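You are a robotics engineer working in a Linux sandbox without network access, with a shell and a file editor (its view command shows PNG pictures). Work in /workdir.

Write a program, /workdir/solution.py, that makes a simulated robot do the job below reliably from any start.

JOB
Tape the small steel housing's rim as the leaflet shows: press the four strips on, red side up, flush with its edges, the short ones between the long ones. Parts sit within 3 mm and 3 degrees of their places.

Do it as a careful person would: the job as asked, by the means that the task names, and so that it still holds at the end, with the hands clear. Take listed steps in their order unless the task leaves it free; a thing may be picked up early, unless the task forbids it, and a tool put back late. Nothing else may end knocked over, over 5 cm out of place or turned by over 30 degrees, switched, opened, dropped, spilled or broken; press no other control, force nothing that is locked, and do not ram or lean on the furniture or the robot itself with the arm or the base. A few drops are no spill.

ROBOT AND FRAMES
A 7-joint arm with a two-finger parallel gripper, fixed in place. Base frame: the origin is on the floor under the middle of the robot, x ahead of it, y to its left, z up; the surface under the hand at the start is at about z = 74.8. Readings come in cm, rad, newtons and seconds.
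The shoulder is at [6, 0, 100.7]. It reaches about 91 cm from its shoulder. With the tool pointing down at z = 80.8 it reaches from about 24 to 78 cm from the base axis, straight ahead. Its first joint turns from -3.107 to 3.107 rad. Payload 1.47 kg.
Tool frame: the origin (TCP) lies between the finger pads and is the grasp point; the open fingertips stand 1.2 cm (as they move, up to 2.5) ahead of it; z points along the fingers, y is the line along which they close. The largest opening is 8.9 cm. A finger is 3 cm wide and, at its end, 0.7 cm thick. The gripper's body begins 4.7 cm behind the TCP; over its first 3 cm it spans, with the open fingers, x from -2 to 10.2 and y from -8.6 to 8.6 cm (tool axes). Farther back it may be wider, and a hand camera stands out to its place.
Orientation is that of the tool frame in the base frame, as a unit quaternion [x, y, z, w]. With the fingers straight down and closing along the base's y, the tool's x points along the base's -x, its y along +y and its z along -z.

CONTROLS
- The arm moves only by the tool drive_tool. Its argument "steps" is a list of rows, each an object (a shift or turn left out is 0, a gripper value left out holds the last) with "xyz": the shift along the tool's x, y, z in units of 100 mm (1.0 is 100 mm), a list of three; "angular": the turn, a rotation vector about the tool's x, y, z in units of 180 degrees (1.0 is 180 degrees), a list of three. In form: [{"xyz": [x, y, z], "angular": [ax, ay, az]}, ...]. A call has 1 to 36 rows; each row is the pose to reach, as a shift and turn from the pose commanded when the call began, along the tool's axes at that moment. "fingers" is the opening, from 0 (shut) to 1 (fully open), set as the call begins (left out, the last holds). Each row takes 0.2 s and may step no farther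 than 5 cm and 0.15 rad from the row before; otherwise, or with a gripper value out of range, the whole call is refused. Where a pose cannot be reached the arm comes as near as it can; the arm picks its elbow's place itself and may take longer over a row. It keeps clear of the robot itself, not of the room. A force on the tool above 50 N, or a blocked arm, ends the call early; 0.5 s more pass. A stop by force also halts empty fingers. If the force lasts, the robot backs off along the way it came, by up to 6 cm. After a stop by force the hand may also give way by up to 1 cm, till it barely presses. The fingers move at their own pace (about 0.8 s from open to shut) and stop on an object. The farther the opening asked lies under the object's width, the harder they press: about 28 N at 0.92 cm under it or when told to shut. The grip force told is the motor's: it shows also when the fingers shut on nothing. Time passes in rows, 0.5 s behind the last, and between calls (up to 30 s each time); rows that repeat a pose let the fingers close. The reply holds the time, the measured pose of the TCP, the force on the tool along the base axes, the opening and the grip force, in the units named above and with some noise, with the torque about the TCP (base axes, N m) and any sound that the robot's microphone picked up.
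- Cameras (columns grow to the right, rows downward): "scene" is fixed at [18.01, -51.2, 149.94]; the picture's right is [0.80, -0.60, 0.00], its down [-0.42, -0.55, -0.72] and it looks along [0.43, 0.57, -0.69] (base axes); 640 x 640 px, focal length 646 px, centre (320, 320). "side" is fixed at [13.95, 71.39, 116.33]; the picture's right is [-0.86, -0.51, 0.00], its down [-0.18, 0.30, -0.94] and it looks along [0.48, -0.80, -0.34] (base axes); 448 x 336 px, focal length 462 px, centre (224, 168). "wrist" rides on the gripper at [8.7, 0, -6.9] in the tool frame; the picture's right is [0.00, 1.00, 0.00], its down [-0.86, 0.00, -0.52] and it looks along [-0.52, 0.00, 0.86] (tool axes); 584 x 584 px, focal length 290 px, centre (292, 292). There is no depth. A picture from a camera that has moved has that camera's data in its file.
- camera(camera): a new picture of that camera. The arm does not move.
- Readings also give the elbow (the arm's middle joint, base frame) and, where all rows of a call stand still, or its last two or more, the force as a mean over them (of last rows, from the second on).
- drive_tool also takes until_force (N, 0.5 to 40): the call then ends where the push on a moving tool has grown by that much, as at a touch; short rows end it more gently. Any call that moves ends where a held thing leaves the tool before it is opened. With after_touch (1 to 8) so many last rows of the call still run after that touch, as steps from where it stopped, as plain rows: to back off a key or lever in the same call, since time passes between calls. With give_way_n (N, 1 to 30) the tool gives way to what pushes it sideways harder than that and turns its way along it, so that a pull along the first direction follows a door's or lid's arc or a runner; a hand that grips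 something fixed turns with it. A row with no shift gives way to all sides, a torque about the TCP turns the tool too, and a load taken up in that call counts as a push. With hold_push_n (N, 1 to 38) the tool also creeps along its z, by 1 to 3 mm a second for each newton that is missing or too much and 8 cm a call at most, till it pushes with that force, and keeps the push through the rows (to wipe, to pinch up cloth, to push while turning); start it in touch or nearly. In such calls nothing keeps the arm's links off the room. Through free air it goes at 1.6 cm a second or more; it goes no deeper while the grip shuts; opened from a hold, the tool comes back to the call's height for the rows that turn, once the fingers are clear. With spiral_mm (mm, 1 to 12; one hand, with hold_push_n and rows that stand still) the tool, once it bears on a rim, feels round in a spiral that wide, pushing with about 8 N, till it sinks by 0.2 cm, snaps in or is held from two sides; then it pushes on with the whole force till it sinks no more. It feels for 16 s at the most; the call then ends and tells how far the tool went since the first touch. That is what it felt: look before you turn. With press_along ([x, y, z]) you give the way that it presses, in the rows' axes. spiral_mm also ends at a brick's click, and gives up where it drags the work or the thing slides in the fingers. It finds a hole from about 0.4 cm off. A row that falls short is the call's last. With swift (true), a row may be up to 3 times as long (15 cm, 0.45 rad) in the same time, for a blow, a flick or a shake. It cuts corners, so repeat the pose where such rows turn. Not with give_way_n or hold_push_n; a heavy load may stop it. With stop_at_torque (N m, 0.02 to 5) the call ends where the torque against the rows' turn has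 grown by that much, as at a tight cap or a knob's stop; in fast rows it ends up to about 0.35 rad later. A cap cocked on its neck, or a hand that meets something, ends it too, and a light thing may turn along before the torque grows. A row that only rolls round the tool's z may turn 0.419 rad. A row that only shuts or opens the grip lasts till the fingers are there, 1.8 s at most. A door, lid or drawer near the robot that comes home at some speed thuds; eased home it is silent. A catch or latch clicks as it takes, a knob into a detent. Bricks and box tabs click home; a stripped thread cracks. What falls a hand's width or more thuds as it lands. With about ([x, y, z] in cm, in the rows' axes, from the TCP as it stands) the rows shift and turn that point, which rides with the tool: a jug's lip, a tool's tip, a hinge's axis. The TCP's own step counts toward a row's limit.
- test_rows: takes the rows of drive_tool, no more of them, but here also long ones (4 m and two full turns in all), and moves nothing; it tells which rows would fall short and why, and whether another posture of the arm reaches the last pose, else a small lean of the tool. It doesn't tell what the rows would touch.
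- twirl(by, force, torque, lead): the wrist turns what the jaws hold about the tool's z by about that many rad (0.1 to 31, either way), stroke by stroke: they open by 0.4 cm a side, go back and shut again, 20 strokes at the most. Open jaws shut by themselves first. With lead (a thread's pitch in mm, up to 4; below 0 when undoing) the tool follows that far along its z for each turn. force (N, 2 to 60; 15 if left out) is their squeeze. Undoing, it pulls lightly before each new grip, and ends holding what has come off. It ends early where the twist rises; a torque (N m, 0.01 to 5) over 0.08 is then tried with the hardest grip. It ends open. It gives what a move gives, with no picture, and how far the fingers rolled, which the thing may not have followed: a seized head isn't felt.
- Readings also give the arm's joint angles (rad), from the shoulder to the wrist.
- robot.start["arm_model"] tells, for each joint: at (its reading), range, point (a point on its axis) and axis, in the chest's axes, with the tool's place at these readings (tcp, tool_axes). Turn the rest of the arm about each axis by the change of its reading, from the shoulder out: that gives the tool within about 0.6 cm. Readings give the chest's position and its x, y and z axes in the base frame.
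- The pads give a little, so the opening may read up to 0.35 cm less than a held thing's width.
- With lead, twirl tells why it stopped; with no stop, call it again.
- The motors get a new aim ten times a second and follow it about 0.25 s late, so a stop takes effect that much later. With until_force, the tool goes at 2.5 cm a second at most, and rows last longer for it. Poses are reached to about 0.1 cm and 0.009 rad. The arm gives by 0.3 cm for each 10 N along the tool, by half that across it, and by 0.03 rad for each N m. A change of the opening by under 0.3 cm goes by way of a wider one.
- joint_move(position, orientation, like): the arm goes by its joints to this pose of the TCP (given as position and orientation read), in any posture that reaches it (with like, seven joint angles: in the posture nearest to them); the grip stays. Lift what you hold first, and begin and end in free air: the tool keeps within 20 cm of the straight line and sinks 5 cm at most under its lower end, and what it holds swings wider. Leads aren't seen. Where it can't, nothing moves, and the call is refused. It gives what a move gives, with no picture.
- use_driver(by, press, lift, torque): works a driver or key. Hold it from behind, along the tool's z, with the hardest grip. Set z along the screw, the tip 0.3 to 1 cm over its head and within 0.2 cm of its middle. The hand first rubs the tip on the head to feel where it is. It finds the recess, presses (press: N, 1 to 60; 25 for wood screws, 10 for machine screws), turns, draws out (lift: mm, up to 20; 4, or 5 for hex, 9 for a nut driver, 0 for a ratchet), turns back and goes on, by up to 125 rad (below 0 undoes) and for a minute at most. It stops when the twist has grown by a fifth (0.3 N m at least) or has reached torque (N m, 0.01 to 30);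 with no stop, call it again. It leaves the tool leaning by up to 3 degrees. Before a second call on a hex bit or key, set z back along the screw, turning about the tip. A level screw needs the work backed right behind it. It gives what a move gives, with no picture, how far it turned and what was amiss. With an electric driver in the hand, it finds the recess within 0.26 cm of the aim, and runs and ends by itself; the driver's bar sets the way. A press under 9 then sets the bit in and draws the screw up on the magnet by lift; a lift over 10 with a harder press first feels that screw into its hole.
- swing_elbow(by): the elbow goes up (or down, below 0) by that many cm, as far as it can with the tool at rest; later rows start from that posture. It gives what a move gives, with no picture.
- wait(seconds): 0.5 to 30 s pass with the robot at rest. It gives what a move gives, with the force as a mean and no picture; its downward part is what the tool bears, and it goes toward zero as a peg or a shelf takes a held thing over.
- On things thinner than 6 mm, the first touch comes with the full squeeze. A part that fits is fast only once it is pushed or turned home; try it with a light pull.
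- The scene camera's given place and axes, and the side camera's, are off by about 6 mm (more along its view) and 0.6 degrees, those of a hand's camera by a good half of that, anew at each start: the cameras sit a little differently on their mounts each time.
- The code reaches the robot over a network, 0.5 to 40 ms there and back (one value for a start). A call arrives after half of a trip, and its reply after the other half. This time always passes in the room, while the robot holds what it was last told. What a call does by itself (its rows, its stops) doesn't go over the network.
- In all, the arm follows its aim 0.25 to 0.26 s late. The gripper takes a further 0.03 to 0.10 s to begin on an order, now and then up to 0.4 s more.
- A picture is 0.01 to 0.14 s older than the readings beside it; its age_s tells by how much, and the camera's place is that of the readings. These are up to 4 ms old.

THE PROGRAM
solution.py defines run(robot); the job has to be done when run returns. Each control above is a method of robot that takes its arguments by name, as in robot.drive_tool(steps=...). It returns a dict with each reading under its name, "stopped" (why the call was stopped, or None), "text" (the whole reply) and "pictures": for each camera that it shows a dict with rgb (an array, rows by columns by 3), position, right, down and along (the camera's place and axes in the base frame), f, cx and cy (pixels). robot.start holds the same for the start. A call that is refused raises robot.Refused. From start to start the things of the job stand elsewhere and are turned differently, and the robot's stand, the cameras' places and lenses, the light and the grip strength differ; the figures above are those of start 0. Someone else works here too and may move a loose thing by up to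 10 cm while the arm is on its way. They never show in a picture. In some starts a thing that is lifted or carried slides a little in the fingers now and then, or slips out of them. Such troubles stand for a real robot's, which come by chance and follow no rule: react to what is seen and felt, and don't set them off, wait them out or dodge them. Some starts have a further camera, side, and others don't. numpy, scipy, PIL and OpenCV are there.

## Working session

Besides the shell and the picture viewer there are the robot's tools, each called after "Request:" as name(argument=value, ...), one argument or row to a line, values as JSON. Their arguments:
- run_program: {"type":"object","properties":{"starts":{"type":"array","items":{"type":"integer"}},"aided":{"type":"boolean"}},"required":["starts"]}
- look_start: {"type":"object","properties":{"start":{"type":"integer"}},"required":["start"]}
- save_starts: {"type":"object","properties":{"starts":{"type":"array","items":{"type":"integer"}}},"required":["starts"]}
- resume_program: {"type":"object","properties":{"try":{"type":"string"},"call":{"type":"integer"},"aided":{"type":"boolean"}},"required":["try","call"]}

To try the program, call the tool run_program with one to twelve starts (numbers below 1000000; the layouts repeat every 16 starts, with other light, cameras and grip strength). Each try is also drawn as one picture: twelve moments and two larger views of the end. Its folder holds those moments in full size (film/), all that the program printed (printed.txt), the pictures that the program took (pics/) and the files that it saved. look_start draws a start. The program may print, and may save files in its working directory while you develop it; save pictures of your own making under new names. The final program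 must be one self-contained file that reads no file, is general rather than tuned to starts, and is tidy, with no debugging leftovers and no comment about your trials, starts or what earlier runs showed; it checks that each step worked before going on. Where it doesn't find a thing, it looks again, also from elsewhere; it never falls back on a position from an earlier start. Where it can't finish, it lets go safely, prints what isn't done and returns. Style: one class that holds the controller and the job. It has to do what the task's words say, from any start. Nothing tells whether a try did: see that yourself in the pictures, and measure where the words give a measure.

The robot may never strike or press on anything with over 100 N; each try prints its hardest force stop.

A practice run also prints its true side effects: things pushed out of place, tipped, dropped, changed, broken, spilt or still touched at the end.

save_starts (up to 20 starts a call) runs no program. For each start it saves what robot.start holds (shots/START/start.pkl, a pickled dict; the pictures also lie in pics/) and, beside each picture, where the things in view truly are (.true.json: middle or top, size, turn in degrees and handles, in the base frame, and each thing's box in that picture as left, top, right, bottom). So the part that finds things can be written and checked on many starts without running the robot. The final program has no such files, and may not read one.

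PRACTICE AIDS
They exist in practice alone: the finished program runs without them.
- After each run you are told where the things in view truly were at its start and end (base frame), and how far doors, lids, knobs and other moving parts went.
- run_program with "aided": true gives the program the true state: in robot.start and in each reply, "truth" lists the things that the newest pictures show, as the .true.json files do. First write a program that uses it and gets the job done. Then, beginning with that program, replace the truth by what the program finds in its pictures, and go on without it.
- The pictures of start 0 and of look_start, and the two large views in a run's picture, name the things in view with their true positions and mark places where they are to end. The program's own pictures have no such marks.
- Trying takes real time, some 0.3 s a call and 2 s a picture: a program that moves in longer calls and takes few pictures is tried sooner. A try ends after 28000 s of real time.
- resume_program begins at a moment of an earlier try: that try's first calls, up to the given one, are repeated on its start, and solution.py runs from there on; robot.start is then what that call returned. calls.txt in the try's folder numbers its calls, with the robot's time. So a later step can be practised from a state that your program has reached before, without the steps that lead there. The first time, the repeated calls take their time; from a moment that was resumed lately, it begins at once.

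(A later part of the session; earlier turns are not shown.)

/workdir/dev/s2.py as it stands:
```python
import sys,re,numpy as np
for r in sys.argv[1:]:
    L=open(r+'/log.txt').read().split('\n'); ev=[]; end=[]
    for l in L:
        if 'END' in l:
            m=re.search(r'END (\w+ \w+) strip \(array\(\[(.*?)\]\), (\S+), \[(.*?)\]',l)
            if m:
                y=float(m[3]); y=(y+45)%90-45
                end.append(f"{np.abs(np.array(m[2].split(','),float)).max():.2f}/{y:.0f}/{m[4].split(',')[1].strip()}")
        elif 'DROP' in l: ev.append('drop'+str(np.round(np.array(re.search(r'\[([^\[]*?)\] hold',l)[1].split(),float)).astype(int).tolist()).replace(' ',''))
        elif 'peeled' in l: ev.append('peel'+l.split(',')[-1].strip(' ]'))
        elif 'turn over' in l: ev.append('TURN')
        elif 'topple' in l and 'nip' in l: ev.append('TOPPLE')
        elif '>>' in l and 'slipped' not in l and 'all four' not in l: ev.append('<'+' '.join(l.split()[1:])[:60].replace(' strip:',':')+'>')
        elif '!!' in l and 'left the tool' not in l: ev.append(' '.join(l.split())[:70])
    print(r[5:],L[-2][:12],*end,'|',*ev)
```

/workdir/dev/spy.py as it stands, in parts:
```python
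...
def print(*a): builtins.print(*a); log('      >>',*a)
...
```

Request:
run_program(
  starts=[164,172,174,175,176,177,178,179,182,185,186,189],
  aided=true,
)

```text
start 164: the program ran to its end; ended at 602 s after 407 calls; force stops 0; side effects: none; picture: runs/097_start164/film.png
truly, at the start (base frame, cm): long foam tape strip middle [58.9, 30.1, 77.7], turned -90.0 degrees; long foam tape strip middle [64.9, 28.5, 77.7], turned -90.0 degrees; short foam tape strip middle [58.8, -22.5, 78.1], turned -91.0 degrees; short foam tape strip middle [64.8, -22.9, 78.1], turned -88.0 degrees; small steel housing middle [57.3, 0.3, 78.7], turned -90.0 degrees
truly, at the end (base frame, cm): long foam tape strip middle [50.4, 0.3, 82.3], turned -90.0 degrees; long foam tape strip middle [64.3, 0.4, 82.3], turned -90.0 degrees; short foam tape strip middle [57.5, -10.6, 82.3], turned -180.0 degrees; short foam tape strip middle [57.5, 11.4, 82.3], turned -180.0 degrees; small steel housing middle [57.4, 0.3, 78.7], turned -90.0 degrees; taping leaflet middle [83.4, 0.2, 87.3], turned -90.0 degrees
near long strip: it is not flush with the rim; laying it again
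near long strip: the strip slipped out of the fingers; trying again
near long strip: it is not flush with the rim; laying it again
all four strips are on

start 172: the program ran to its end; ended at 528 s after 373 calls; force stops 0; side effects: none; picture: runs/097_start172/film.png
truly, at the start (base frame, cm): long foam tape strip middle [58.9, 20.1, 77.7], turned -90.0 degrees; long foam tape strip middle [64.9, 18.5, 77.7], turned -90.0 degrees; short foam tape strip middle [58.8, -32.5, 78.1], turned -91.0 degrees; short foam tape strip middle [64.8, -32.9, 78.1], turned -89.0 degrees
truly, at the end (base frame, cm): long foam tape strip middle [50.3, -9.7, 82.3], turned -90.0 degrees; long foam tape strip middle [64.3, -9.7, 82.3], turned -90.0 degrees; short foam tape strip middle [57.2, 1.2, 82.3], turned -180.0 degrees; short foam tape strip middle [57.4, -20.8, 82.3], turned 1.0 degrees; small steel housing middle [57.3, -9.7, 78.7], turned -90.0 degrees; taping leaflet middle [87.0, -19.2, 87.3], turned -90.0 degrees
far long strip: the strip slipped out of the fingers; trying again
far long strip: it is not flush with the rim; laying it again
all four strips are on

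start 174: the program ran to its end; ended at 409 s after 320 calls; force stops 0; side effects: none; picture: runs/097_start174/film.png
truly, at the start (base frame, cm): long foam tape strip middle [63.9, 30.1, 77.7], turned -90.0 degrees; long foam tape strip middle [69.9, 28.5, 77.7], turned -90.0 degrees; short foam tape strip middle [63.8, -22.5, 78.1], turned -91.0 degrees; short foam tape strip middle [69.8, -22.9, 78.1], turned -88.0 degrees; small steel housing middle [62.3, 0.3, 78.7], turned -90.0 degrees
truly, at the end (base frame, cm): long foam tape strip middle [55.4, 0.4, 82.3], turned -89.0 degrees; long foam tape strip middle [69.4, 0.5, 82.3], turned -90.0 degrees; short foam tape strip middle [62.4, 11.4, 82.3], turned 180.0 degrees; short foam tape strip middle [62.4, -10.6, 82.3], turned 0.0 degrees; small steel housing middle [62.4, 0.4, 78.7], turned -90.0 degrees; taping leaflet middle [84.8, -6.9, 87.3], turned -89.0 degrees
all four strips are on

start 175: the program ran to its end; ended at 997 s after 637 calls; force stops 0; side effects: none; picture: runs/097_start175/film.png
truly, at the start (base frame, cm): long foam tape strip middle [58.9, 30.1, 77.7], turned -90.0 degrees; long foam tape strip middle [64.9, 28.5, 77.7], turned -90.0 degrees; short foam tape strip middle [58.8, -22.5, 78.1], turned -91.0 degrees; short foam tape strip middle [64.8, -22.9, 78.1], turned -88.0 degrees; small steel housing middle [57.3, 0.3, 78.7], turned -90.0 degrees; taping leaflet middle [89.6, -9.4, 87.3], turned -91.0 degrees
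truly, at the end (base frame, cm): long foam tape strip middle [50.4, 0.2, 82.3], turned -89.0 degrees; long foam tape strip middle [64.3, 0.3, 82.3], turned -90.0 degrees; short foam tape strip middle [57.2, 11.3, 82.3], turned -180.0 degrees; short foam tape strip middle [57.4, -10.7, 82.3], turned -179.0 degrees; small steel housing middle [57.4, 0.3, 78.7], turned -90.0 degrees; taping leaflet middle [89.6, -9.4, 87.3], turned -91.0 degrees
near long strip: the strip slipped out of the fingers; trying again
near long strip: it is not flush with the rim; laying it again
near long strip: the strip slipped out of the fingers; trying again
near long strip: the strip slipped out of the fingers; trying again
near long strip: the strip does not come off; trying again
near long strip: it is not flush with the rim; laying it again
far long strip: the strip slipped out of the fingers; trying again
far long strip: it is not flush with the rim; laying it again
far long strip: it is not flush with the rim; laying it again
far long strip: the strip does not come off; trying again
far long strip: the hand met something on its way; trying again
left short strip: the strip slipped out of the fingers; trying again
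all four strips are on

start 176: the program ran to its end; ended at 421 s after 324 calls; force stops 0; side effects: none; picture: runs/097_start176/film.png
truly, at the start (base frame, cm): long foam tape strip middle [58.9, 25.1, 77.7], turned -90.0 degrees; long foam tape strip middle [64.9, 23.5, 77.7], turned -90.0 degrees; short foam tape strip middle [58.8, -27.5, 78.1], turned -91.0 degrees; short foam tape strip middle [64.8, -27.9, 78.1], turned -88.0 degrees; small steel housing middle [57.3, -4.7, 78.7], turned -90.0 degrees
truly, at the end (base frame, cm): long foam tape strip middle [50.4, -4.6, 82.3], turned -90.0 degrees; long foam tape strip middle [64.4, -4.5, 82.3], turned -89.0 degrees; short foam tape strip middle [57.3, 6.4, 82.3], turned 180.0 degrees; short foam tape strip middle [57.3, -15.6, 82.3], turned 0.0 degrees; small steel housing middle [57.4, -4.6, 78.7], turned -90.0 degrees; taping leaflet middle [88.0, -10.5, 87.3], turned -93.0 degrees
all four strips are on

start 177: the program ran to its end; ended at 412 s after 318 calls; force stops 0; side effects: none; picture: runs/097_start177/film.png
truly, at the start (base frame, cm): long foam tape strip middle [63.9, 20.1, 77.7], turned -90.0 degrees; long foam tape strip middle [69.9, 18.5, 77.7], turned -90.0 degrees; short foam tape strip middle [63.8, -32.5, 78.1], turned -91.0 degrees; short foam tape strip middle [69.8, -32.9, 78.1], turned -88.0 degrees; small steel housing middle [62.3, -9.7, 78.7], turned -90.0 degrees
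truly, at the end (base frame, cm): long foam tape strip middle [55.4, -9.8, 82.3], turned -90.0 degrees; long foam tape strip middle [69.4, -9.6, 82.3], turned -90.0 degrees; short foam tape strip middle [62.3, 1.3, 82.3], turned 180.0 degrees; short foam tape strip middle [62.3, -20.8, 82.3], turned 0.0 degrees; small steel housing middle [62.4, -9.8, 78.7], turned -90.0 degrees; taping leaflet middle [89.9, -4.7, 87.3], turned -97.0 degrees
all four strips are on

start 178: the program ran to its end; ended at 414 s after 318 calls; force stops 0; side effects: none; picture: runs/097_start178/film.png
truly, at the start (base frame, cm): long foam tape strip middle [63.9, 20.1, 77.7], turned -90.0 degrees; long foam tape strip middle [69.9, 18.5, 77.7], turned -90.0 degrees; short foam tape strip middle [63.8, -32.5, 78.1], turned -91.0 degrees; short foam tape strip middle [69.8, -32.9, 78.1], turned -88.0 degrees; small steel housing middle [62.3, -9.7, 78.7], turned -90.0 degrees
truly, at the end (base frame, cm): long foam tape strip middle [55.4, -9.8, 82.3], turned -90.0 degrees; long foam tape strip middle [69.5, -9.6, 82.3], turned -91.0 degrees; short foam tape strip middle [62.3, 1.4, 82.3], turned -180.0 degrees; short foam tape strip middle [62.6, -20.6, 82.3], turned 0.0 degrees; small steel housing middle [62.4, -9.6, 78.7], turned -90.0 degrees; taping leaflet middle [89.7, -11.1, 87.3], turned -87.0 degrees
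all four strips are on

start 179: the program ran to its end; ended at 417 s after 319 calls; force stops 0; side effects: none; picture: runs/097_start179/film.png
truly, at the start (base frame, cm): long foam tape strip middle [63.9, 20.1, 77.7], turned -90.0 degrees; long foam tape strip middle [69.9, 18.5, 77.7], turned -90.0 degrees; short foam tape strip middle [63.8, -32.5, 78.1], turned -91.0 degrees; short foam tape strip middle [69.8, -32.9, 78.1], turned -88.0 degrees
truly, at the end (base frame, cm): long foam tape strip middle [55.4, -9.7, 82.3], turned -90.0 degrees; long foam tape strip middle [69.3, -9.8, 82.3], turned -90.0 degrees; short foam tape strip middle [62.3, 1.2, 82.3], turned 180.0 degrees; short foam tape strip middle [62.4, -20.8, 82.3], turned 0.0 degrees; small steel housing middle [62.4, -9.8, 78.7], turned -90.0 degrees; taping leaflet middle [87.4, 0.1, 87.3], turned -86.0 degrees
all four strips are on

start 182: the program ran to its end; ended at 403 s after 308 calls; force stops 0; side effects: none; picture: runs/097_start182/film.png
truly, at the start (base frame, cm): long foam tape strip middle [58.9, 20.1, 77.7], turned -90.0 degrees; long foam tape strip middle [64.9, 18.5, 77.7], turned -90.0 degrees; short foam tape strip middle [58.8, -32.5, 78.1], turned -91.0 degrees; short foam tape strip middle [64.8, -32.9, 78.1], turned -89.0 degrees; small steel housing middle [57.3, -9.7, 78.7], turned -90.0 degrees
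truly, at the end (base frame, cm): long foam tape strip middle [50.3, -9.7, 82.3], turned -91.0 degrees; long foam tape strip middle [64.3, -9.6, 82.3], turned -91.0 degrees; short foam tape strip middle [57.4, 1.3, 82.3], turned 180.0 degrees; short foam tape strip middle [57.4, -20.7, 82.3], turned 0.0 degrees; small steel housing middle [57.3, -9.7, 78.7], turned -90.0 degrees; taping leaflet middle [84.1, 0.8, 87.3], turned -84.0 degrees
all four strips are on

start 185: the program ran to its end; ended at 408 s after 315 calls; force stops 0; side effects: none; picture: runs/097_start185/film.png
truly, at the start (base frame, cm): long foam tape strip middle [63.9, 15.1, 77.7], turned -90.0 degrees; long foam tape strip middle [69.9, 13.5, 77.7], turned -90.0 degrees; short foam tape strip middle [63.8, -37.5, 78.1], turned -91.0 degrees; short foam tape strip middle [69.8, -37.9, 78.1], turned -88.0 degrees; small steel housing middle [62.3, -14.7, 78.7], turned -90.0 degrees; taping leaflet middle [88.2, -12.0, 87.3], turned -101.0 degrees
truly, at the end (base frame, cm): long foam tape strip middle [55.4, -14.7, 82.3], turned -90.0 degrees; long foam tape strip middle [69.4, -14.7, 82.3], turned -90.0 degrees; short foam tape strip middle [62.5, -3.7, 82.3], turned -180.0 degrees; short foam tape strip middle [62.5, -25.7, 82.3], turned 0.0 degrees; small steel housing middle [62.4, -14.7, 78.7], turned -90.0 degrees; taping leaflet middle [88.2, -12.0, 87.3], turned -101.0 degrees
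all four strips are on

start 186: the program ran to its end; ended at 410 s after 318 calls; force stops 0; side effects: none; picture: runs/097_start186/film.png
truly, at the start (base frame, cm): long foam tape strip middle [63.9, 30.1, 77.7], turned -90.0 degrees; long foam tape strip middle [69.9, 28.5, 77.7], turned -90.0 degrees; short foam tape strip middle [63.8, -22.5, 78.1], turned -91.0 degrees; short foam tape strip middle [69.8, -22.9, 78.1], turned -88.0 degrees; small steel housing middle [62.3, 0.3, 78.7], turned -90.0 degrees
truly, at the end (base frame, cm): long foam tape strip middle [55.4, 0.3, 82.3], turned -90.0 degrees; long foam tape strip middle [69.4, 0.4, 82.3], turned -90.0 degrees; short foam tape strip middle [62.4, 11.3, 82.3], turned -180.0 degrees; short foam tape strip middle [62.3, -10.7, 82.3], turned 0.0 degrees; small steel housing middle [62.4, 0.3, 78.7], turned -90.0 degrees; taping leaflet middle [89.2, 2.5, 87.3], turned -103.0 degrees
all four strips are on

start 189: the program ran to its end; ended at 604 s after 418 calls; force stops 0; side effects: none; picture: runs/097_start189/film.png
truly, at the start (base frame, cm): long foam tape strip middle [58.9, 30.1, 77.7], turned -90.0 degrees; long foam tape strip middle [64.9, 28.5, 77.7], turned -90.0 degrees; short foam tape strip middle [58.8, -22.5, 78.1], turned -91.0 degrees; short foam tape strip middle [64.8, -22.9, 78.1], turned -88.0 degrees; small steel housing middle [57.3, 0.3, 78.7], turned -90.0 degrees
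truly, at the end (base frame, cm): long foam tape strip middle [50.4, 0.2, 82.3], turned -90.0 degrees; long foam tape strip middle [64.4, 0.4, 82.3], turned -90.0 degrees; short foam tape strip middle [57.4, 11.3, 82.3], turned -1.0 degrees; short foam tape strip middle [57.5, -10.7, 82.3], turned -180.0 degrees; small steel housing middle [57.4, 0.3, 78.7], turned -90.0 degrees; taping leaflet middle [85.5, 7.8, 87.3], turned -99.0 degrees
left short strip: the strip slipped out of the fingers; trying again
left short strip: the strip slipped out of the fingers; trying again
left short strip: the strip slipped out of the fingers; trying again
left short strip: the strip slipped out of the fingers; trying again
all four strips are on
```

```bash
cd /workdir && cp dev/final.py solution.py; python dev/s2.py runs/097_* | cut -c1-600; python - <<'E'
import re,glob,numpy as np
np.set_printoptions(precision=3,suppress=True)
E=[]
for f in sorted(glob.glob('/workdir/runs/097_*/log.txt')):
    felt=None
    for l in open(f):
        if 'felt' in l: felt=float(l.split()[-1])
        m=re.search(r'INSPECT (\w+ \w+) strip \[(.*?)\].*seen \[(.*?)\].* m (\S+) true \(array\(\[(.*?)\]\), \S+, \[(.*?)\]',l)
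        if m:
            r=np.array(m[2].split(),float); s=np.array(m[3].split(),float); t=np.array(m[5].split(','),float)
            if np.isfinite(r[0]): E.append(np.r_[r,s-t,float(m[4]),-1 if felt is None else felt])
            else: print(f[-14:],l[:200])
            felt=None
E=np.array(E); P=E[E[:,6]>=0]
print(len(E),'error mean',E[:,3:5].mean(0),'sd',E[:,3:5].std(0),'max',abs(E[:,3:5]).max(0),'match min',E[:,5].min())
print('pressed',len(P),'middle',np.percentile(P[:,0],[50,90,100]),'hump',np.percentile(P[:,2],[50,90,100]))
E
```

```text
097_start164 [407 602s] E 0.03/0/82.4 0.10/0/82.4 0.15/0/82.4 0.10/0/82.4 | <near long: it is not flush with the rim; laying it aga> drop[8,-7,7] peel82.5 <near long: it is not flush with the rim; laying it aga> peel82.5
097_start172 [373 528s] E 0.07/0/82.4 0.07/0/82.4 0.10/0/82.4 0.10/1/82.4 | drop[-14,7,15] <far long: it is not flush with the rim; laying it agai> peel82.4
097_start174 [320 409s] E 0.00/1/82.4 0.10/0/82.4 0.01/0/82.4 0.01/0/82.4 |
097_start175 [637 997s] E 0.05/1/82.4 0.10/0/82.4 0.13/0/82.4 0.07/1/82.4 | drop[-32,2,15] <near long: it is not flush with the rim; laying it aga> drop[-1,-7,7] drop[9,-7,6] <near long: the strip does not come off; trying again> drop[10,-7,3] peel82.4 <near long: it is not flush with the rim; laying it aga> peel82.4 drop[-27,8,1] <far long: it is not flush with the rim; laying it agai> <far long: it is not flush with the rim; laying it agai> <far long: the strip does not come off; trying again> drop[-10,7,3] <far long: the hand met something on its way; trying ag> drop[10,7,3] peel82.4 drop[-
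097_start176 [324 421s] E 0.00/0/82.4 0.10/1/82.4 0.10/0/82.4 0.10/0/82.4 |
097_start177 [318 412s] E 0.01/0/82.4 0.21/0/82.4 0.11/0/82.4 0.09/0/82.4 |
097_start178 [318 414s] E 0.20/0/82.4 0.10/-1/82.4 0.09/0/82.4 0.19/0/82.4 |
097_start179 [319 417s] E 0.12/0/82.4 0.10/0/82.4 0.07/0/82.4 0.03/0/82.4 |
097_start182 [308 403s] E 0.05/-1/82.4 0.15/-1/82.4 0.03/0/82.4 0.17/0/82.4 |
097_start185 [315 408s] E 0.01/0/82.4 0.01/0/82.4 0.08/0/82.4 0.12/0/82.4 |
097_start186 [318 410s] E 0.00/0/82.4 0.10/0/82.4 0.00/0/82.4 0.10/0/82.4 |
097_start189 [418 604s] E 0.07/0/82.4 0.07/0/82.4 0.04/-1/82.4 0.06/0/82.4 | drop[3,-18,5] peel78.5 drop[-9,-18,10] drop[-1,-18,-2] peel78.5 drop[-2,-17,5] peel78.4
103 error mean [-0.008 -0.007] sd [0.049 0.044] max [0.13 0.1 ] match min 0.93
pressed 48 middle [0.08 0.13 0.19] hump [0.04 0.07 0.13]
```

```bash
cd /workdir && md5sum solution.py dev/final.py dev/final_v6.py && wc -l solution.py && ls runs | tail -5
```

```text
f35aa80280cc809f768a0be2a3a3ac38  solution.py
f35aa80280cc809f768a0be2a3a3ac38  dev/final.py
f35aa80280cc809f768a0be2a3a3ac38  dev/final_v6.py
1224 solution.py
097_start179
097_start182
097_start185
097_start186
097_start189
```

```bash
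cd /workdir && sed -n 1,420p solution.py
```

```text
"""Tape the rim of the small steel housing: the two long foam strips, then the two short ones between them.

The hand camera finds the housing and the strips. Each strip is taken by its edges, laid on the rim, measured, and
pressed on from end to end once it lies flush. A strip that falls or lies askew is peeled up and laid again.
Lengths are in cm, angles in rad, forces in N. A heading is an angle about the vertical.
"""
from types import SimpleNamespace

import cv2
import numpy as np
from scipy.ndimage import map_coordinates
from scipy.optimize import least_squares
from scipy.spatial.transform import Rotation

UP = np.array([0., 0., 1.])

# The work. The housing's frame is centred on its rim, with x along it and y away from the robot.
TABLE = 74.8                                        # rough height of the work surface
HALF, RIM = np.array([12., 8.]), 2.                 # half the housing's length and width; the width of its rim
DEPTH = 8.2                                         # from the rim down to the bench
LONG, SHORT, WIDE, THICK = 23.8, 11.4, 1.9, .2      # sizes of the strips
LINKS = {LONG: 7, SHORT: 5}                         # straight pieces that describe a bent strip
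PLACES = (('near long strip', LONG, (0., -7.), 0.), ('far long strip', LONG, (0., 7.), 0.),
          ('left short strip', SHORT, (-11., 0.), np.pi / 2), ('right short strip', SHORT, (11., 0.), np.pi / 2))
TOLERANCE = .3                                      # how far a finished strip may lie beside its place
CENTRED, FLUSH = .18, .25                           # how far its middle, and any link, may be off before pressing
HUMP, FLAT = .2, .12                                # how uneven it may look, and how uneven it may feel when pressed
ATTEMPTS = 40                                       # for each strip

# The robot. HAND and TIPS are points on the outside of the gripper, in the tool frame.
SHOULDER = np.array([6., 0., 100.7])
TIP, PAD, SPAN = 2.5, 1.5, 8.9                      # fingertips ahead of the TCP; half a finger's width; full opening
HAND = np.array([(x, y, z) for xs, ys, zs in (
    ((-1.6, 0, 1.6), (-2.8, 2.8), (0, -1.4)), ((-1.8, 1.8), (-4.5, -3, 3, 4.5), (-2.8,)),
    ((-1.8, 1.8), (-6.7, 6.7), (-4.2,)), ((-2.5, 0, 2.5), (-6.5, -3, 0, 3, 6.5), (-5.2, -8)),
    ((-5.5, 0, 5.5), (-6, 0, 6), (-10, -16, -22, -28)), ((5, 8, 10.4), (-2.8, 0, 2.8), (-4.7, -9)))
    for x in xs for y in ys for z in zs], float)
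TIPS = np.array([(x, y, TIP) for x in (-PAD, 0, PAD) for y in (-2.3, -1, 1, 2.3)])

# Handling.
OPEN, SHUT, TIGHT = 3., 1.45, 1.2                   # openings to go round a strip, to grip it and to nip its end
DEEP = 1.4                                          # how far up the fingers a strip is gripped
OFFSET = 7.                                         # a strip gripped farther from its middle hangs too steeply to lay
STUB = .8                                           # from a nip to the strip's first bend
SLACK, TAUT = 1.1, .06                              # shifts of a nipped end that leave an arch, or draw one out
LEAN, TILT = np.radians([15, 77])                   # of the hand, to nip an end and to turn a strip over
PRESS, HARD = 20., 35.                              # to press a strip on, and to flatten a hump in it


def turn(vector):
    """The rotation matrix of a rotation vector."""
    return Rotation.from_rotvec(vector).as_matrix()


def upright(heading, pitch=0.):
    """Tool axes with the fingers down and x along the heading, then pitched about the line on which they close."""
    x = np.array([np.cos(heading), np.sin(heading), 0.])
    return np.column_stack([x, np.cross(x, UP), -UP]) @ turn([0., pitch, 0.])


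def wrap(angle):
    return (angle + np.pi) % (2 * np.pi) - np.pi


class Taper:
    """The controller and the job. A RuntimeError is trouble worth another attempt; a LookupError is a dead end."""

    def __init__(self, robot):
        self.robot = robot
        self.position = None
        self.note(robot.start)
        wrist = self.view(robot.start['pictures']['wrist'])
        self.lens, self.lens_axes = self.axes.T @ (wrist.eye - self.position), self.axes.T @ wrist.axes
        self.mount = np.zeros(6)                    # shift and turn of the hand camera from its stated place
        self.housing = None                         # x, y, z and heading of the rim
        self.floor = .8 - DEPTH                     # what the strip at hand lies over, from the rim
        self.carrying = False
        self.places = [SimpleNamespace(name=name, length=length, spot=spot, angle=angle, outline=None)
                       for name, length, spot, angle in PLACES]
        self.taped = []
        self.blocked, self.nipped = [], []          # points where grips were blocked, and the end last nipped
        self.given_up = []                          # points that the fingers could not get at
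        self.hints = {LONG: [], SHORT: []}          # where to look first
        self.racked = {LONG: [], SHORT: []}         # the strips as they were first seen

    # ---- The job

    def run(self):
        left = list(self.places)
        try:
            self.fingers(OPEN)
            self.find_housing()
            for place in self.places:
                try:
                    self.tape(place)
                    left.remove(place)
                except LookupError as trouble:
                    print(f'{place.name}: {trouble}')
                    self.let_go()
                    self.find_housing(self.housing[2])
            self.rise(15)
        except (RuntimeError, LookupError) as trouble:
            print(f'stopped: {trouble}')
            self.retire()
        print('not done: ' + ', '.join(place.name for place in left) if left else 'all four strips are on')

    def tape(self, place):
        """Lay a strip on its place, and press it until it lies flat."""
        self.lay(place)
        try:
            for _ in range(3):
                try:
                    felt = self.press(place)
                    middle, _, hump = self.inspect(place)
                    if middle < TOLERANCE and hump < HUMP and felt < FLAT:
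                        return
                    print(f'{place.name}: it does not lie flat and flush; pressing again')
                except RuntimeError as trouble:
                    print(f'{place.name}: {trouble}; pressing again')
                    self.let_go()
            raise LookupError('it could not be pressed on flat and flush')
        finally:
            self.taped.append(place)

    def lay(self, place):
        """Fetch a strip from wherever it lies, until one lies flush on the place."""
        hints = self.hints[place.length]
        for _ in range(ATTEMPTS):
            try:
                strip = self.find_strip(place.length)
                hold = self.pick(strip, place)
                if hold is not None:
                    self.carry(hold, place)
                elif not self.nearly_on(strip, place):
                    continue
                hints[-1] = place.centre, place.heading, 12 + .8 * place.length
                middle, worst, hump = self.inspect(place)
                if middle < CENTRED and worst < FLUSH and hump < HUMP:
                    hints.pop()
                    return
                print(f'{place.name}: it is not flush with the rim; laying it again')
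            except RuntimeError as trouble:
                print(f'{place.name}: {trouble}; trying again')
                if self.carrying:
                    back = (self.before - self.position)[:2]
                    spot = self.position[:2] + back * min(1, 6 / (np.linalg.norm(back) + .01))
                    hints.append((np.r_[spot, self.housing[2] - 6], self.heading(self.axes), 34.))
                self.let_go()
        raise LookupError('too many attempts failed')

    def nearly_on(self, strip, place):
        """Whether a long strip lies red side up along its place, so that it only has to be shifted."""
        nodes = (self.chain(strip)[0] - place.centre) @ turn(place.heading * UP)
        return (strip.length == LONG and strip.face[2] > .9 and abs(nodes[:, 0].mean()) < 3.5
                and abs(nodes[:, 1]).max() < 1.2 and nodes[1:-1, 2].min() > -.5)

    def inspect(self, place):
        """How far the strip's middle and its worst link lie beside their places, and how high a hump in it stands."""
        views = self.look(place.centre, self.facing(place.heading), 8 + .85 * place.length)
        for view in views:
            self.mark_red(view)
        if not self.track_housing(views, place):
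            print('the housing is not where it was; looking for it again')
            self.find_housing(self.housing[2])
            return np.inf, np.inf, np.inf
        strip = self.fit_strip(views, self.straight(place.length, place.centre + THICK * UP, place.heading),
                               (1.3, .7, .3, .15))
        if strip.match < .75 or not any(strip.ends):
            return np.inf, np.inf, np.inf
        points, tangents, outward = self.strip_outline(strip)
        place.outline = np.array([points - self.housing[:3], tangents, outward]) @ turn(self.housing[3] * UP)
        nodes = (self.chain(strip)[0] - place.centre) @ turn(place.heading * UP)
        middles, joints = (nodes[:-1] + nodes[1:]) / 2, nodes[1:-1, 2]
        along, aside, _ = middles.mean(axis=0)
        return np.hypot(along, aside), np.hypot(along, abs(middles[:, 1]).max()), joints.max() - np.median(joints)

    def press(self, place):
        """Press the strip on with the fingertips, piece by piece from its middle; return how uneven it feels."""
        axes = upright(self.facing(place.heading))
        count = LINKS[place.length]
        runs = (np.arange(count) - (count - 1) / 2) * place.length / count
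        spots = [place.centre + run * axes[:, 0] + (TIP + THICK) * UP
                 for run in np.r_[runs[count // 2:], runs[count // 2 - 1::-1]]]
        heights = []
        self.fingers(.5)
        self.approach(spots[0] + 1.5 * UP, axes)
        for spot in spots:
            self.travel(spot + 1.3 * UP, axes)
            self.move(spot + .1 * UP, axes, step=.4)
            self.bear(PRESS)
            if self.position[2] > spot[2] + FLAT:
                self.bear(HARD)
            heights.append(self.position[2])
            self.travel(self.position + 1.6 * UP)
        self.fingers(OPEN)
        return max(heights) - np.median(heights)

    def let_go(self):
        """Set down whatever is still held, and open the fingers."""
        if self.carrying and self.holding():
            self.move(np.r_[self.position[:2], self.housing[2] - DEPTH], step=.25, until_force=4.)
        self.release()

    def retire(self):
        """Let go and lift the hand off the work."""
        try:
            self.let_go()
            self.move(self.position + max(0, TABLE + 25 - self.position[2]) * UP, step=1., until_force=10.)
        except RuntimeError as trouble:
            print(f'the hand could not be lifted clear: {trouble}')

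    # ---- Picking a strip up

    def pick(self, strip, place):
        """Take the strip and return how it is held, or only bring it into a better lie and return None."""
        arcs, spine = self.spine(strip)
        self.floor = -DEPTH + (.8 if self.local(spine)[:, 2].min() > .6 - DEPTH else .05)
        if strip.face[2] < .4:
            return self.topple(strip) if strip.face[2] > -.4 else self.peel(strip, place)
        for _ in range(4):
            grip = self.plan_grip(strip)
            if grip is None or (abs(grip.arc) > OFFSET - .3 and self.nearly_on(strip, place)):
                return self.peel(strip, place)
            hover = grip.position + (grip.depth + 1.5) * grip.up
            self.approach(hover, grip.axes, grip.up)
            self.touch(grip.position - grip.spare * grip.up - self.position, step=.15)
            if self.grip_depth(spine, self.position, self.axes) > max(.55, grip.depth - .35):
                break
            self.blocked.append(grip.point)
            self.travel(hover, step=1.)
        else:
            return self.peel(strip, place)
        if not self.shut(SHUT):
            raise RuntimeError('the fingers did not catch the strip')
        self.carrying = True
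        local = (spine - self.position) @ self.axes
        inside = np.flatnonzero((abs(local[:, 0]) < PAD) & (local[:, 2] < TIP) & (local[:, 2] > -1.5))
        sign = np.sign(local[inside[-1], 0] - local[inside[0], 0])
        inside = inside[::int(sign)]
        if not self.among(strip, self.racked[strip.length], .3):
            self.draw(self.position + np.arange(0, .35 * strip.length, .1)[:, None] * UP)
        offset = sign * arcs[inside].mean()
        if abs(offset) > OFFSET:
            return self.unroll(strip.length, strip.length / 2 + abs(offset) - 2.5, 0., np.sign(offset))
        return SimpleNamespace(points=local[inside] * [1, 0, 1], arcs=sign * arcs[inside], length=strip.length,
                               droop=.55)

    def plan_grip(self, strip):
        """The best grip across the strip's edges where there is room under it, or None."""
        arcs, spine = self.spine(strip)
        roll = strip.shape[4] * (abs(strip.shape[4]) > .15)
        plane = turn(strip.shape[3] * UP) @ turn([roll, 0, 0])
        bearing = np.arctan2(strip.shape[1], strip.shape[0])
        best = np.inf, None
        for flip in (0., np.pi):
            for pitch in np.radians([0, -10, 10, -20, 20, -30, 30]):
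                axes = plane @ upright(flip, pitch)
                if abs(self.heading(axes) - bearing) > 2.5:
                    continue
                for arc, point in zip(arcs[10:-10:5], spine[10:-10:5]):
                    position = point - TIP * axes[:, 2] - (DEEP - PAD * abs(np.sin(pitch))) * plane[:, 2]
                    lift = max(0, -self.clearance(position, axes, TIPS))
                    position = position + lift * plane[:, 2]
                    depth = self.grip_depth(spine, position, axes)
                    cost = (4 * max(0, DEEP - .15 - depth) + 2.5 * abs(arc) / strip.length + abs(pitch)
                            + 3 * (abs(arc) > OFFSET - .3) + .03 * self.swing(axes)
                            + self.tries(point, self.blocked, 1.2))
                    if (depth > .55 and cost < best[0] and self.reaches(position + 5 * UP, axes)
                            and self.clearance(position, axes) > .3):
                        best = cost, SimpleNamespace(
                            position=position, axes=axes, up=plane[:, 2], depth=depth, arc=arc, point=point,
                            spare=min(.9, lift) * (self.local(point)[2] < -1))
        return best[1]

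    @staticmethod
    def grip_depth(spine, position, axes):
        """How far up the pads the strip reaches."""
        local = (spine - position) @ axes
        depths = np.sort(TIP - local[(abs(local[:, 0]) < PAD) & (local[:, 2] > -1.5), 2])
        return depths[-8] if len(depths) >= 12 else 0.

    @staticmethod
    def tries(point, others, distance):
        return sum(np.linalg.norm(point - other) < distance for other in others)

    def peel(self, strip, place):
        """Peel a flat strip up by one end. A short one stays in the hand; a long one is set down in a better lie."""
        nip = self.plan_nip(strip, place)
        self.nipped = [nip.joint]
        if not self.nip(nip.position, nip.axes):
            raise RuntimeError('the fingers did not catch the strip')
        self.carrying = True
        start = self.position, self.axes
        path = self.peel_path(strip.length, nip.forward, .85 * nip.free if nip.whole else .37 * strip.length)
        self.draw(self.position + path)
        if nip.whole:
            flipped = strip.face[2] < 0
            return self.unroll(strip.length, nip.free, -nip.sign * (nip.lean + TILT * flipped),
                               nip.sign if flipped else -nip.sign)
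        if strip.length == SHORT:
            along, runs = upright(self.heading(nip.axes))[:, 0], np.array([-.3, .3])
            arc = (start[0] - nip.position - (nip.free - SHORT / 2) * nip.forward) @ along
            points = self.corner(np.zeros(3), nip.axes) + THICK * UP + runs[:, None] * along
            return SimpleNamespace(points=points @ nip.axes, arcs=arc + runs, length=SHORT, droop=0.)
        if self.nearly_on(strip, place):
            twist = turn(wrap(2 * (place.heading - strip.shape[3])) / 2 * UP)
            goal = np.r_[(place.centre + twist @ (start[0] - nip.middle - TAUT * nip.forward))[:2], start[0][2] + .15]
            if not self.follow([(goal + twist @ step, twist @ start[1]) for step in path[::6][::-1]], until_force=5.):
                self.settle(goal, twist @ start[1])
        else:
            self.follow(self.arch_poses(*start, nip.forward))
            self.touch(-.6 * UP)
        return self.release()

    @staticmethod
    def peel_path(length, forward, height):
        """Short steps of a nipped end, up and inward, so that the strip is neither stretched nor pushed."""
        heights, radius = np.arange(0, height, .06)[:, None], .7 * length / LINKS[length]
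        return heights * UP + .6 * (np.hypot(heights, radius) - radius) * forward

    def arch_poses(self, position, axes, forward):
        """Poses that tilt a peeled end and set it down short of where it lay, so that the strip stands in an arch."""
        joint = self.corner(position, axes) + STUB * forward
        peak = self.peel_path(LONG, forward, .37 * LONG)[-1]
        run, height = peak @ forward, peak[2]
        steps = np.array([(run, height, 0), (run + .1, .9 * height, .65), (.7 * SLACK + .3 * run, .45 * height, .6),
                          (SLACK, .25, 0)])
        poses = []
        for before, after, count in zip(steps, steps[1:], (6, 3, 6)):
            for run, height, tilt in np.linspace(before, after, count + 1)[1:]:
                swing = turn(tilt * np.cross(forward, UP))
                poses.append((joint + run * forward + height * UP + swing @ (position - joint), swing @ axes))
        return poses

    def plan_nip(self, strip, place):
        """The end with the most room; one that was nipped last, or has to push the strip into place, counts as worse.

        A strip is taken up whole if it has to be turned over, or if the hand has to lean away from the housing.
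        """
        nodes, links, _ = self.chain(strip)
        link, flipped = strip.length / len(links), strip.face[2] < 0
        styles = [(-1, .05, STUB)] if flipped else [(-1, LEAN, STUB), (1, LEAN, STUB)]
        styles += [(1, -.3, link - 1), (1, -.6, link - 1), (1, -.95, link - 1)]
        cramped = strip.length == LONG and max(
            self.clearance(strip.shape[:3] + TIP * UP, upright(strip.shape[3] + flip)) for flip in (0, np.pi)) < .2
        best = np.inf, None
        for joint, inward in ((nodes[1], links[0]), (nodes[-2], -links[-1])):
            forward = upright(strip.shape[3])[:, 0]
            forward = forward * np.sign(forward @ inward)
            middle = joint + (strip.length / 2 - link) * forward
            worse = (3 * self.tries(joint, self.nipped, 3.)
                     + np.clip(25 * (place.centre - middle) @ forward, 0, 5) * self.nearly_on(strip, place))
            for sign, lean, stub in styles:
                whole = flipped or cramped or lean < 0
                heading = np.arctan2(sign * forward[1], sign * forward[0])
                axes = upright(heading, -sign * lean)
                position = joint - stub * inward - THICK * UP - self.corner(np.zeros(3), axes)
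                poses = [(position + step, axes) for step in self.peel_path(strip.length, forward, 9.)[::15]]
                if strip.length == LONG and not whole:
                    poses += self.arch_poses(position, axes, forward)
                room = min(self.clearance(*pose) for pose in poses)
                cost = (2 * abs(inward[2]) + max(0, 1.5 - room) + .1 * self.swing(axes) + 10 * (lean < 0) + abs(lean)
                        + 6 * (abs(heading - np.arctan2(joint[1], joint[0])) > 2.5)
                        + 6 * (self.clearance(position, axes, TIPS) < -.5) + worse)
                if cost < best[0] and room > .2 and all(self.reaches(*pose) for pose in poses):
                    best = cost, SimpleNamespace(position=position, axes=axes, forward=forward, joint=joint, sign=sign,
                                                 lean=lean, whole=whole, middle=middle, free=strip.length - link + stub)
        if best[1] is None:
            self.give_up(strip)
        return best[1]

    def give_up(self, strip):
        self.given_up.append(strip.shape[:3])
        raise RuntimeError('what looks like the strip lies where the fingers cannot get at it')

    def nip(self, position, axes):
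        """Shut the fingertips on a flat strip's edges. On the rim, the opening tells the strip from the steel."""
        self.approach(position + 1.2 * UP, axes)
        self.settle(position + 1.2 * UP, axes, slack=.11)
        level = self.local(self.corner(position, axes))[2]
        if abs(level) > .5:
            if not self.touch(-2.4 * UP, step=.15):
                self.move(position - .3 * UP, axes)
            return self.shut(TIGHT, give_way_n=1.)
        position = position - level * UP
        for _ in range(6):
            self.move(position, axes, step=.1, until_force=3.)
            caught = self.shut(TIGHT, give_way_n=1.)
            if caught and self.reply['width'] < (WIDE + RIM) / 2:
                return True
            position[2] = self.position[2] + (.08 if caught else -.08)
            self.fingers(OPEN)
        return False

    def draw(self, path):
        """Lift along a path of short steps, slowly enough for the glue to let go, and never lift the housing."""
        for _ in range(len(path) // 30 + 10):
            ahead = path[abs(path[:, 2] - self.position[2]).argmin():][:37]
            if len(ahead) < 4:
                return
            self.follow([(self.position + point - ahead[0], self.axes) for point in ahead[1:]], until_force=5.)
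            if not self.holding():
                raise RuntimeError('the strip slipped out of the fingers')
            if self.reply['force'][2] < -4:
                break
        raise RuntimeError('the strip does not come off')

    def topple(self, strip):
        """Roll a strip that stands on edge down under the fingertips: red side up, unless its bend is in the way."""
        heading = self.facing(self.station(strip, strip.length)[1])
        across = upright(heading)[:, 1]
        bulge = (strip.shape[:3] - self.chain(strip)[0][[0, -1]].mean(axis=0)) @ across
        way = across * np.sign(bulge if abs(bulge) > .8 else -strip.face @ across)
        top = strip.shape[:3] + (WIDE / 2 + TIP) * UP
        for axes in (upright(heading + swing) for swing in (0, np.pi / 2, -np.pi / 2)):
            if min(self.clearance(top + run * way - UP, axes) for run in (0, WIDE)) > .3 and self.reaches(top, axes):
                break
        else:
            self.give_up(strip)
        self.fingers(0.)
```

Request:
run_program(
  starts=[190,191,192,193,194,195,196,197,198,199,200,201],
  aided=false,
)

```text
start 190: the program ran to its end; ended at 789 s after 498 calls; force stops 0; side effects: none; picture: runs/098_start190/film.png
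truly, at the start (base frame, cm): long foam tape strip middle [63.9, 30.1, 77.7], turned -90.0 degrees; long foam tape strip middle [69.9, 28.5, 77.7], turned -90.0 degrees; short foam tape strip middle [63.8, -22.5, 78.1], turned -91.0 degrees; short foam tape strip middle [69.8, -22.9, 78.1], turned -89.0 degrees
truly, at the end (base frame, cm): long foam tape strip middle [55.3, 0.3, 82.3], turned -89.0 degrees; long foam tape strip middle [69.4, 0.4, 82.3], turned -90.0 degrees; short foam tape strip middle [62.3, 11.3, 82.3], turned -180.0 degrees; short foam tape strip middle [62.3, -10.6, 82.3], turned 0.0 degrees; small steel housing middle [62.4, 0.3, 78.7], turned -90.0 degrees; taping leaflet middle [84.8, -6.9, 87.3], turned -89.0 degrees
near long strip: the strip slipped out of the fingers; trying again
near long strip: it is not flush with the rim; laying it again
near long strip: it is not flush with the rim; laying it again
near long strip: it is not flush with the rim; laying it again
near long strip: it is not flush with the rim; laying it again
near long strip: it is not flush with the rim; laying it again
all four strips are on

start 191: the program ran to its end; ended at 636 s after 411 calls; force stops 0; side effects: none; picture: runs/098_start191/film.png
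truly, at the start (base frame, cm): long foam tape strip middle [58.9, 30.1, 77.7], turned -90.0 degrees; long foam tape strip middle [64.9, 28.5, 77.7], turned -90.0 degrees; short foam tape strip middle [58.8, -22.5, 78.1], turned -91.0 degrees; short foam tape strip middle [64.8, -22.9, 78.1], turned -88.0 degrees; small steel housing middle [57.3, 0.3, 78.7], turned -90.0 degrees
truly, at the end (base frame, cm): long foam tape strip middle [50.3, 0.3, 82.3], turned -90.0 degrees; long foam tape strip middle [64.2, 0.3, 82.3], turned -89.0 degrees; short foam tape strip middle [57.2, 11.3, 82.3], turned -180.0 degrees; short foam tape strip middle [57.4, -10.6, 82.3], turned 1.0 degrees; small steel housing middle [57.3, 0.4, 78.7], turned -90.0 degrees; taping leaflet middle [89.6, -9.4, 87.3], turned -91.0 degrees
near long strip: the strip slipped out of the fingers; trying again
near long strip: it is not flush with the rim; laying it again
all four strips are on

start 192: the program ran to its end; ended at 441 s after 322 calls; force stops 0; side effects: none; picture: runs/098_start192/film.png
truly, at the start (base frame, cm): long foam tape strip middle [58.9, 25.1, 77.7], turned -90.0 degrees; long foam tape strip middle [64.9, 23.5, 77.7], turned -90.0 degrees; short foam tape strip middle [58.8, -27.5, 78.1], turned -91.0 degrees; short foam tape strip middle [64.8, -27.9, 78.1], turned -88.0 degrees; small steel housing middle [57.3, -4.7, 78.7], turned -90.0 degrees
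truly, at the end (base frame, cm): long foam tape strip middle [50.4, -4.6, 82.3], turned -90.0 degrees; long foam tape strip middle [64.5, -4.8, 82.3], turned -90.0 degrees; short foam tape strip middle [57.3, 6.3, 82.3], turned -180.0 degrees; short foam tape strip middle [57.3, -15.7, 82.3], turned 0.0 degrees; small steel housing middle [57.4, -4.7, 78.7], turned -90.0 degrees; taping leaflet middle [88.0, -10.5, 87.3], turned -93.0 degrees
near long strip: the strip slipped out of the fingers; trying again
all four strips are on

start 193: the program ran to its end; ended at 422 s after 328 calls; force stops 0; side effects: none; picture: runs/098_start193/film.png
truly, at the start (base frame, cm): long foam tape strip middle [63.9, 20.1, 77.7], turned -90.0 degrees; long foam tape strip middle [69.9, 18.5, 77.7], turned -90.0 degrees; short foam tape strip middle [63.8, -32.5, 78.1], turned -91.0 degrees; short foam tape strip middle [69.8, -32.9, 78.1], turned -88.0 degrees; small steel housing middle [62.3, -9.7, 78.7], turned -90.0 degrees
truly, at the end (base frame, cm): long foam tape strip middle [55.4, -9.7, 82.3], turned -90.0 degrees; long foam tape strip middle [69.3, -9.6, 82.3], turned -90.0 degrees; short foam tape strip middle [62.5, 1.4, 82.3], turned 180.0 degrees; short foam tape strip middle [62.3, -20.7, 82.3], turned 0.0 degrees; small steel housing middle [62.4, -9.7, 78.7], turned -90.0 degrees; taping leaflet middle [89.9, -4.7, 87.3], turned -97.0 degrees
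all four strips are on

start 194: the program ran to its end; ended at 483 s after 356 calls; force stops 0; side effects: none; picture: runs/098_start194/film.png
truly, at the start (base frame, cm): long foam tape strip middle [63.9, 20.1, 77.7], turned -90.0 degrees; long foam tape strip middle [69.9, 18.5, 77.7], turned -90.0 degrees; short foam tape strip middle [63.8, -32.5, 78.1], turned -91.0 degrees; short foam tape strip middle [69.8, -32.9, 78.1], turned -89.0 degrees
truly, at the end (base frame, cm): long foam tape strip middle [55.3, -9.6, 82.3], turned -89.0 degrees; long foam tape strip middle [69.4, -9.6, 82.3], turned -90.0 degrees; short foam tape strip middle [62.1, 1.4, 82.3], turned -180.0 degrees; short foam tape strip middle [62.3, -20.7, 82.3], turned 1.0 degrees; small steel housing middle [62.3, -9.7, 78.7], turned -90.0 degrees; taping leaflet middle [89.7, -11.2, 87.3], turned -87.0 degrees
near long strip: it is not flush with the rim; laying it again
all four strips are on

start 195: the program ran to its end; ended at 416 s after 320 calls; force stops 0; side effects: none; picture: runs/098_start195/film.png
truly, at the start (base frame, cm): long foam tape strip middle [63.9, 20.1, 77.7], turned -90.0 degrees; long foam tape strip middle [69.9, 18.5, 77.7], turned -90.0 degrees; short foam tape strip middle [63.8, -32.5, 78.1], turned -91.0 degrees; short foam tape strip middle [69.8, -32.9, 78.1], turned -89.0 degrees
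truly, at the end (base frame, cm): long foam tape strip middle [55.4, -9.7, 82.3], turned -91.0 degrees; long foam tape strip middle [69.4, -9.7, 82.3], turned -90.0 degrees; short foam tape strip middle [62.4, 1.4, 82.3], turned 180.0 degrees; short foam tape strip middle [62.6, -20.7, 82.3], turned 0.0 degrees; small steel housing middle [62.4, -9.7, 78.7], turned -90.0 degrees; taping leaflet middle [87.4, 0.0, 87.3], turned -86.0 degrees
all four strips are on

start 196: the program ran to its end; ended at 446 s after 326 calls; force stops 0; side effects: none; picture: runs/098_start196/film.png
truly, at the start (base frame, cm): long foam tape strip middle [58.9, 30.1, 77.7], turned -90.0 degrees; long foam tape strip middle [64.9, 28.5, 77.7], turned -90.0 degrees; short foam tape strip middle [58.8, -22.5, 78.1], turned -91.0 degrees; short foam tape strip middle [64.8, -22.9, 78.1], turned -88.0 degrees; small steel housing middle [57.3, 0.3, 78.7], turned -90.0 degrees
truly, at the end (base frame, cm): long foam tape strip middle [50.4, 0.2, 82.3], turned -90.0 degrees; long foam tape strip middle [64.5, 0.4, 82.3], turned -90.0 degrees; short foam tape strip middle [57.4, 11.3, 82.3], turned -180.0 degrees; short foam tape strip middle [57.5, -10.8, 82.3], turned -180.0 degrees; small steel housing middle [57.4, 0.3, 78.7], turned -90.0 degrees; taping leaflet middle [83.4, 0.2, 87.3], turned -90.0 degrees
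left short strip: the strip slipped out of the fingers; trying again
all four strips are on

start 197: the program ran to its end; ended at 413 s after 319 calls; force stops 0; side effects: none; picture: runs/098_start197/film.png
truly, at the start (base frame, cm): long foam tape strip middle [63.9, 20.1, 77.7], turned -90.0 degrees; long foam tape strip middle [69.9, 18.5, 77.7], turned -90.0 degrees; short foam tape strip middle [63.8, -32.5, 78.1], turned -91.0 degrees; short foam tape strip middle [69.8, -32.9, 78.1], turned -88.0 degrees; small steel housing middle [62.3, -9.7, 78.7], turned -90.0 degrees
truly, at the end (base frame, cm): long foam tape strip middle [55.4, -9.7, 82.3], turned -90.0 degrees; long foam tape strip middle [69.4, -9.6, 82.3], turned -90.0 degrees; short foam tape strip middle [62.4, 1.4, 82.3], turned -180.0 degrees; short foam tape strip middle [62.6, -20.6, 82.3], turned 0.0 degrees; small steel housing middle [62.4, -9.6, 78.7], turned -90.0 degrees; taping leaflet middle [87.3, -18.8, 87.3], turned -82.0 degrees
all four strips are on

start 198: the program ran to its end; ended at 479 s after 342 calls; force stops 0; side effects: none; picture: runs/098_start198/film.png
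truly, at the start (base frame, cm): long foam tape strip middle [58.9, 20.1, 77.7], turned -90.0 degrees; long foam tape strip middle [64.9, 18.5, 77.7], turned -90.0 degrees; short foam tape strip middle [58.8, -32.5, 78.1], turned -91.0 degrees; short foam tape strip middle [64.8, -32.9, 78.1], turned -88.0 degrees; small steel housing middle [57.3, -9.7, 78.7], turned -90.0 degrees
truly, at the end (base frame, cm): long foam tape strip middle [50.4, -9.7, 82.3], turned -90.0 degrees; long foam tape strip middle [64.4, -9.7, 82.3], turned -90.0 degrees; short foam tape strip middle [57.4, 1.3, 82.3], turned 180.0 degrees; short foam tape strip middle [57.4, -20.7, 82.3], turned 0.0 degrees; small steel housing middle [57.4, -9.7, 78.7], turned -90.0 degrees; taping leaflet middle [84.1, 0.9, 87.3], turned -84.0 degrees
near long strip: it is not flush with the rim; laying it again
all four strips are on

start 199: the program ran to its end; ended at 931 s after 569 calls; force stops 1, the hardest at 50 N; side effects: none; picture: runs/098_start199/film.png
truly, at the start (base frame, cm): long foam tape strip middle [58.9, 20.1, 77.7], turned -90.0 degrees; long foam tape strip middle [64.9, 18.5, 77.7], turned -90.0 degrees; short foam tape strip middle [58.8, -32.5, 78.1], turned -91.0 degrees; short foam tape strip middle [64.8, -32.9, 78.1], turned -89.0 degrees; small steel housing middle [57.3, -9.7, 78.7], turned -90.0 degrees
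truly, at the end (base frame, cm): long foam tape strip middle [50.4, -9.7, 82.3], turned -90.0 degrees; long foam tape strip middle [64.4, -9.6, 82.3], turned -90.0 degrees; short foam tape strip middle [57.4, 1.4, 82.3], turned -180.0 degrees; short foam tape strip middle [57.3, -20.6, 82.3], turned 0.0 degrees; small steel housing middle [57.4, -9.7, 78.7], turned -90.0 degrees; taping leaflet middle [89.0, -17.2, 87.3], turned -93.0 degrees
near long strip: the strip slipped out of the fingers; trying again
near long strip: the strip slipped out of the fingers; trying again
near long strip: it is not flush with the rim; laying it again
near long strip: it is not flush with the rim; laying it again
near long strip: it is not flush with the rim; laying it again
near long strip: it is not flush with the rim; laying it again
near long strip: it is not flush with the rim; laying it again
near long strip: it is not flush with the rim; laying it again
far long strip: the strip slipped out of the fingers; trying again
far long strip: the strip slipped out of the fingers; trying again
right short strip: the hand did not get to where it was sent; trying again
all four strips are on

start 200: the program ran to its end; ended at 414 s after 311 calls; force stops 0; side effects: none; picture: runs/098_start200/film.png
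truly, at the start (base frame, cm): long foam tape strip middle [58.9, 30.1, 77.7], turned -90.0 degrees; long foam tape strip middle [64.9, 28.5, 77.7], turned -90.0 degrees; short foam tape strip middle [58.8, -22.5, 78.1], turned -91.0 degrees; short foam tape strip middle [64.8, -22.9, 78.1], turned -88.0 degrees; small steel housing middle [57.3, 0.3, 78.7], turned -90.0 degrees
truly, at the end (base frame, cm): long foam tape strip middle [50.4, 0.4, 82.3], turned -90.0 degrees; long foam tape strip middle [64.4, 0.4, 82.3], turned -90.0 degrees; short foam tape strip middle [57.4, 11.2, 82.3], turned 180.0 degrees; short foam tape strip middle [57.3, -10.7, 82.3], turned 0.0 degrees; small steel housing middle [57.3, 0.3, 78.7], turned -90.0 degrees; taping leaflet middle [87.4, -4.7, 87.3], turned -91.0 degrees
all four strips are on

start 201: the program ran to its end; ended at 405 s after 306 calls; force stops 0; side effects: none; picture: runs/098_start201/film.png
truly, at the start (base frame, cm): long foam tape strip middle [63.9, 15.1, 77.7], turned -90.0 degrees; long foam tape strip middle [69.9, 13.5, 77.7], turned -90.0 degrees; short foam tape strip middle [63.8, -37.5, 78.1], turned -91.0 degrees; short foam tape strip middle [69.8, -37.9, 78.1], turned -88.0 degrees; small steel housing middle [62.3, -14.7, 78.7], turned -90.0 degrees
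truly, at the end (base frame, cm): long foam tape strip middle [55.5, -14.6, 82.3], turned -90.0 degrees; long foam tape strip middle [69.4, -14.7, 82.3], turned -90.0 degrees; short foam tape strip middle [62.4, -3.7, 82.3], turned 180.0 degrees; short foam tape strip middle [62.5, -25.7, 82.3], turned 0.0 degrees; small steel housing middle [62.4, -14.7, 78.7], turned -90.0 degrees; taping leaflet middle [88.2, -12.0, 87.3], turned -101.0 degrees
all four strips are on
```

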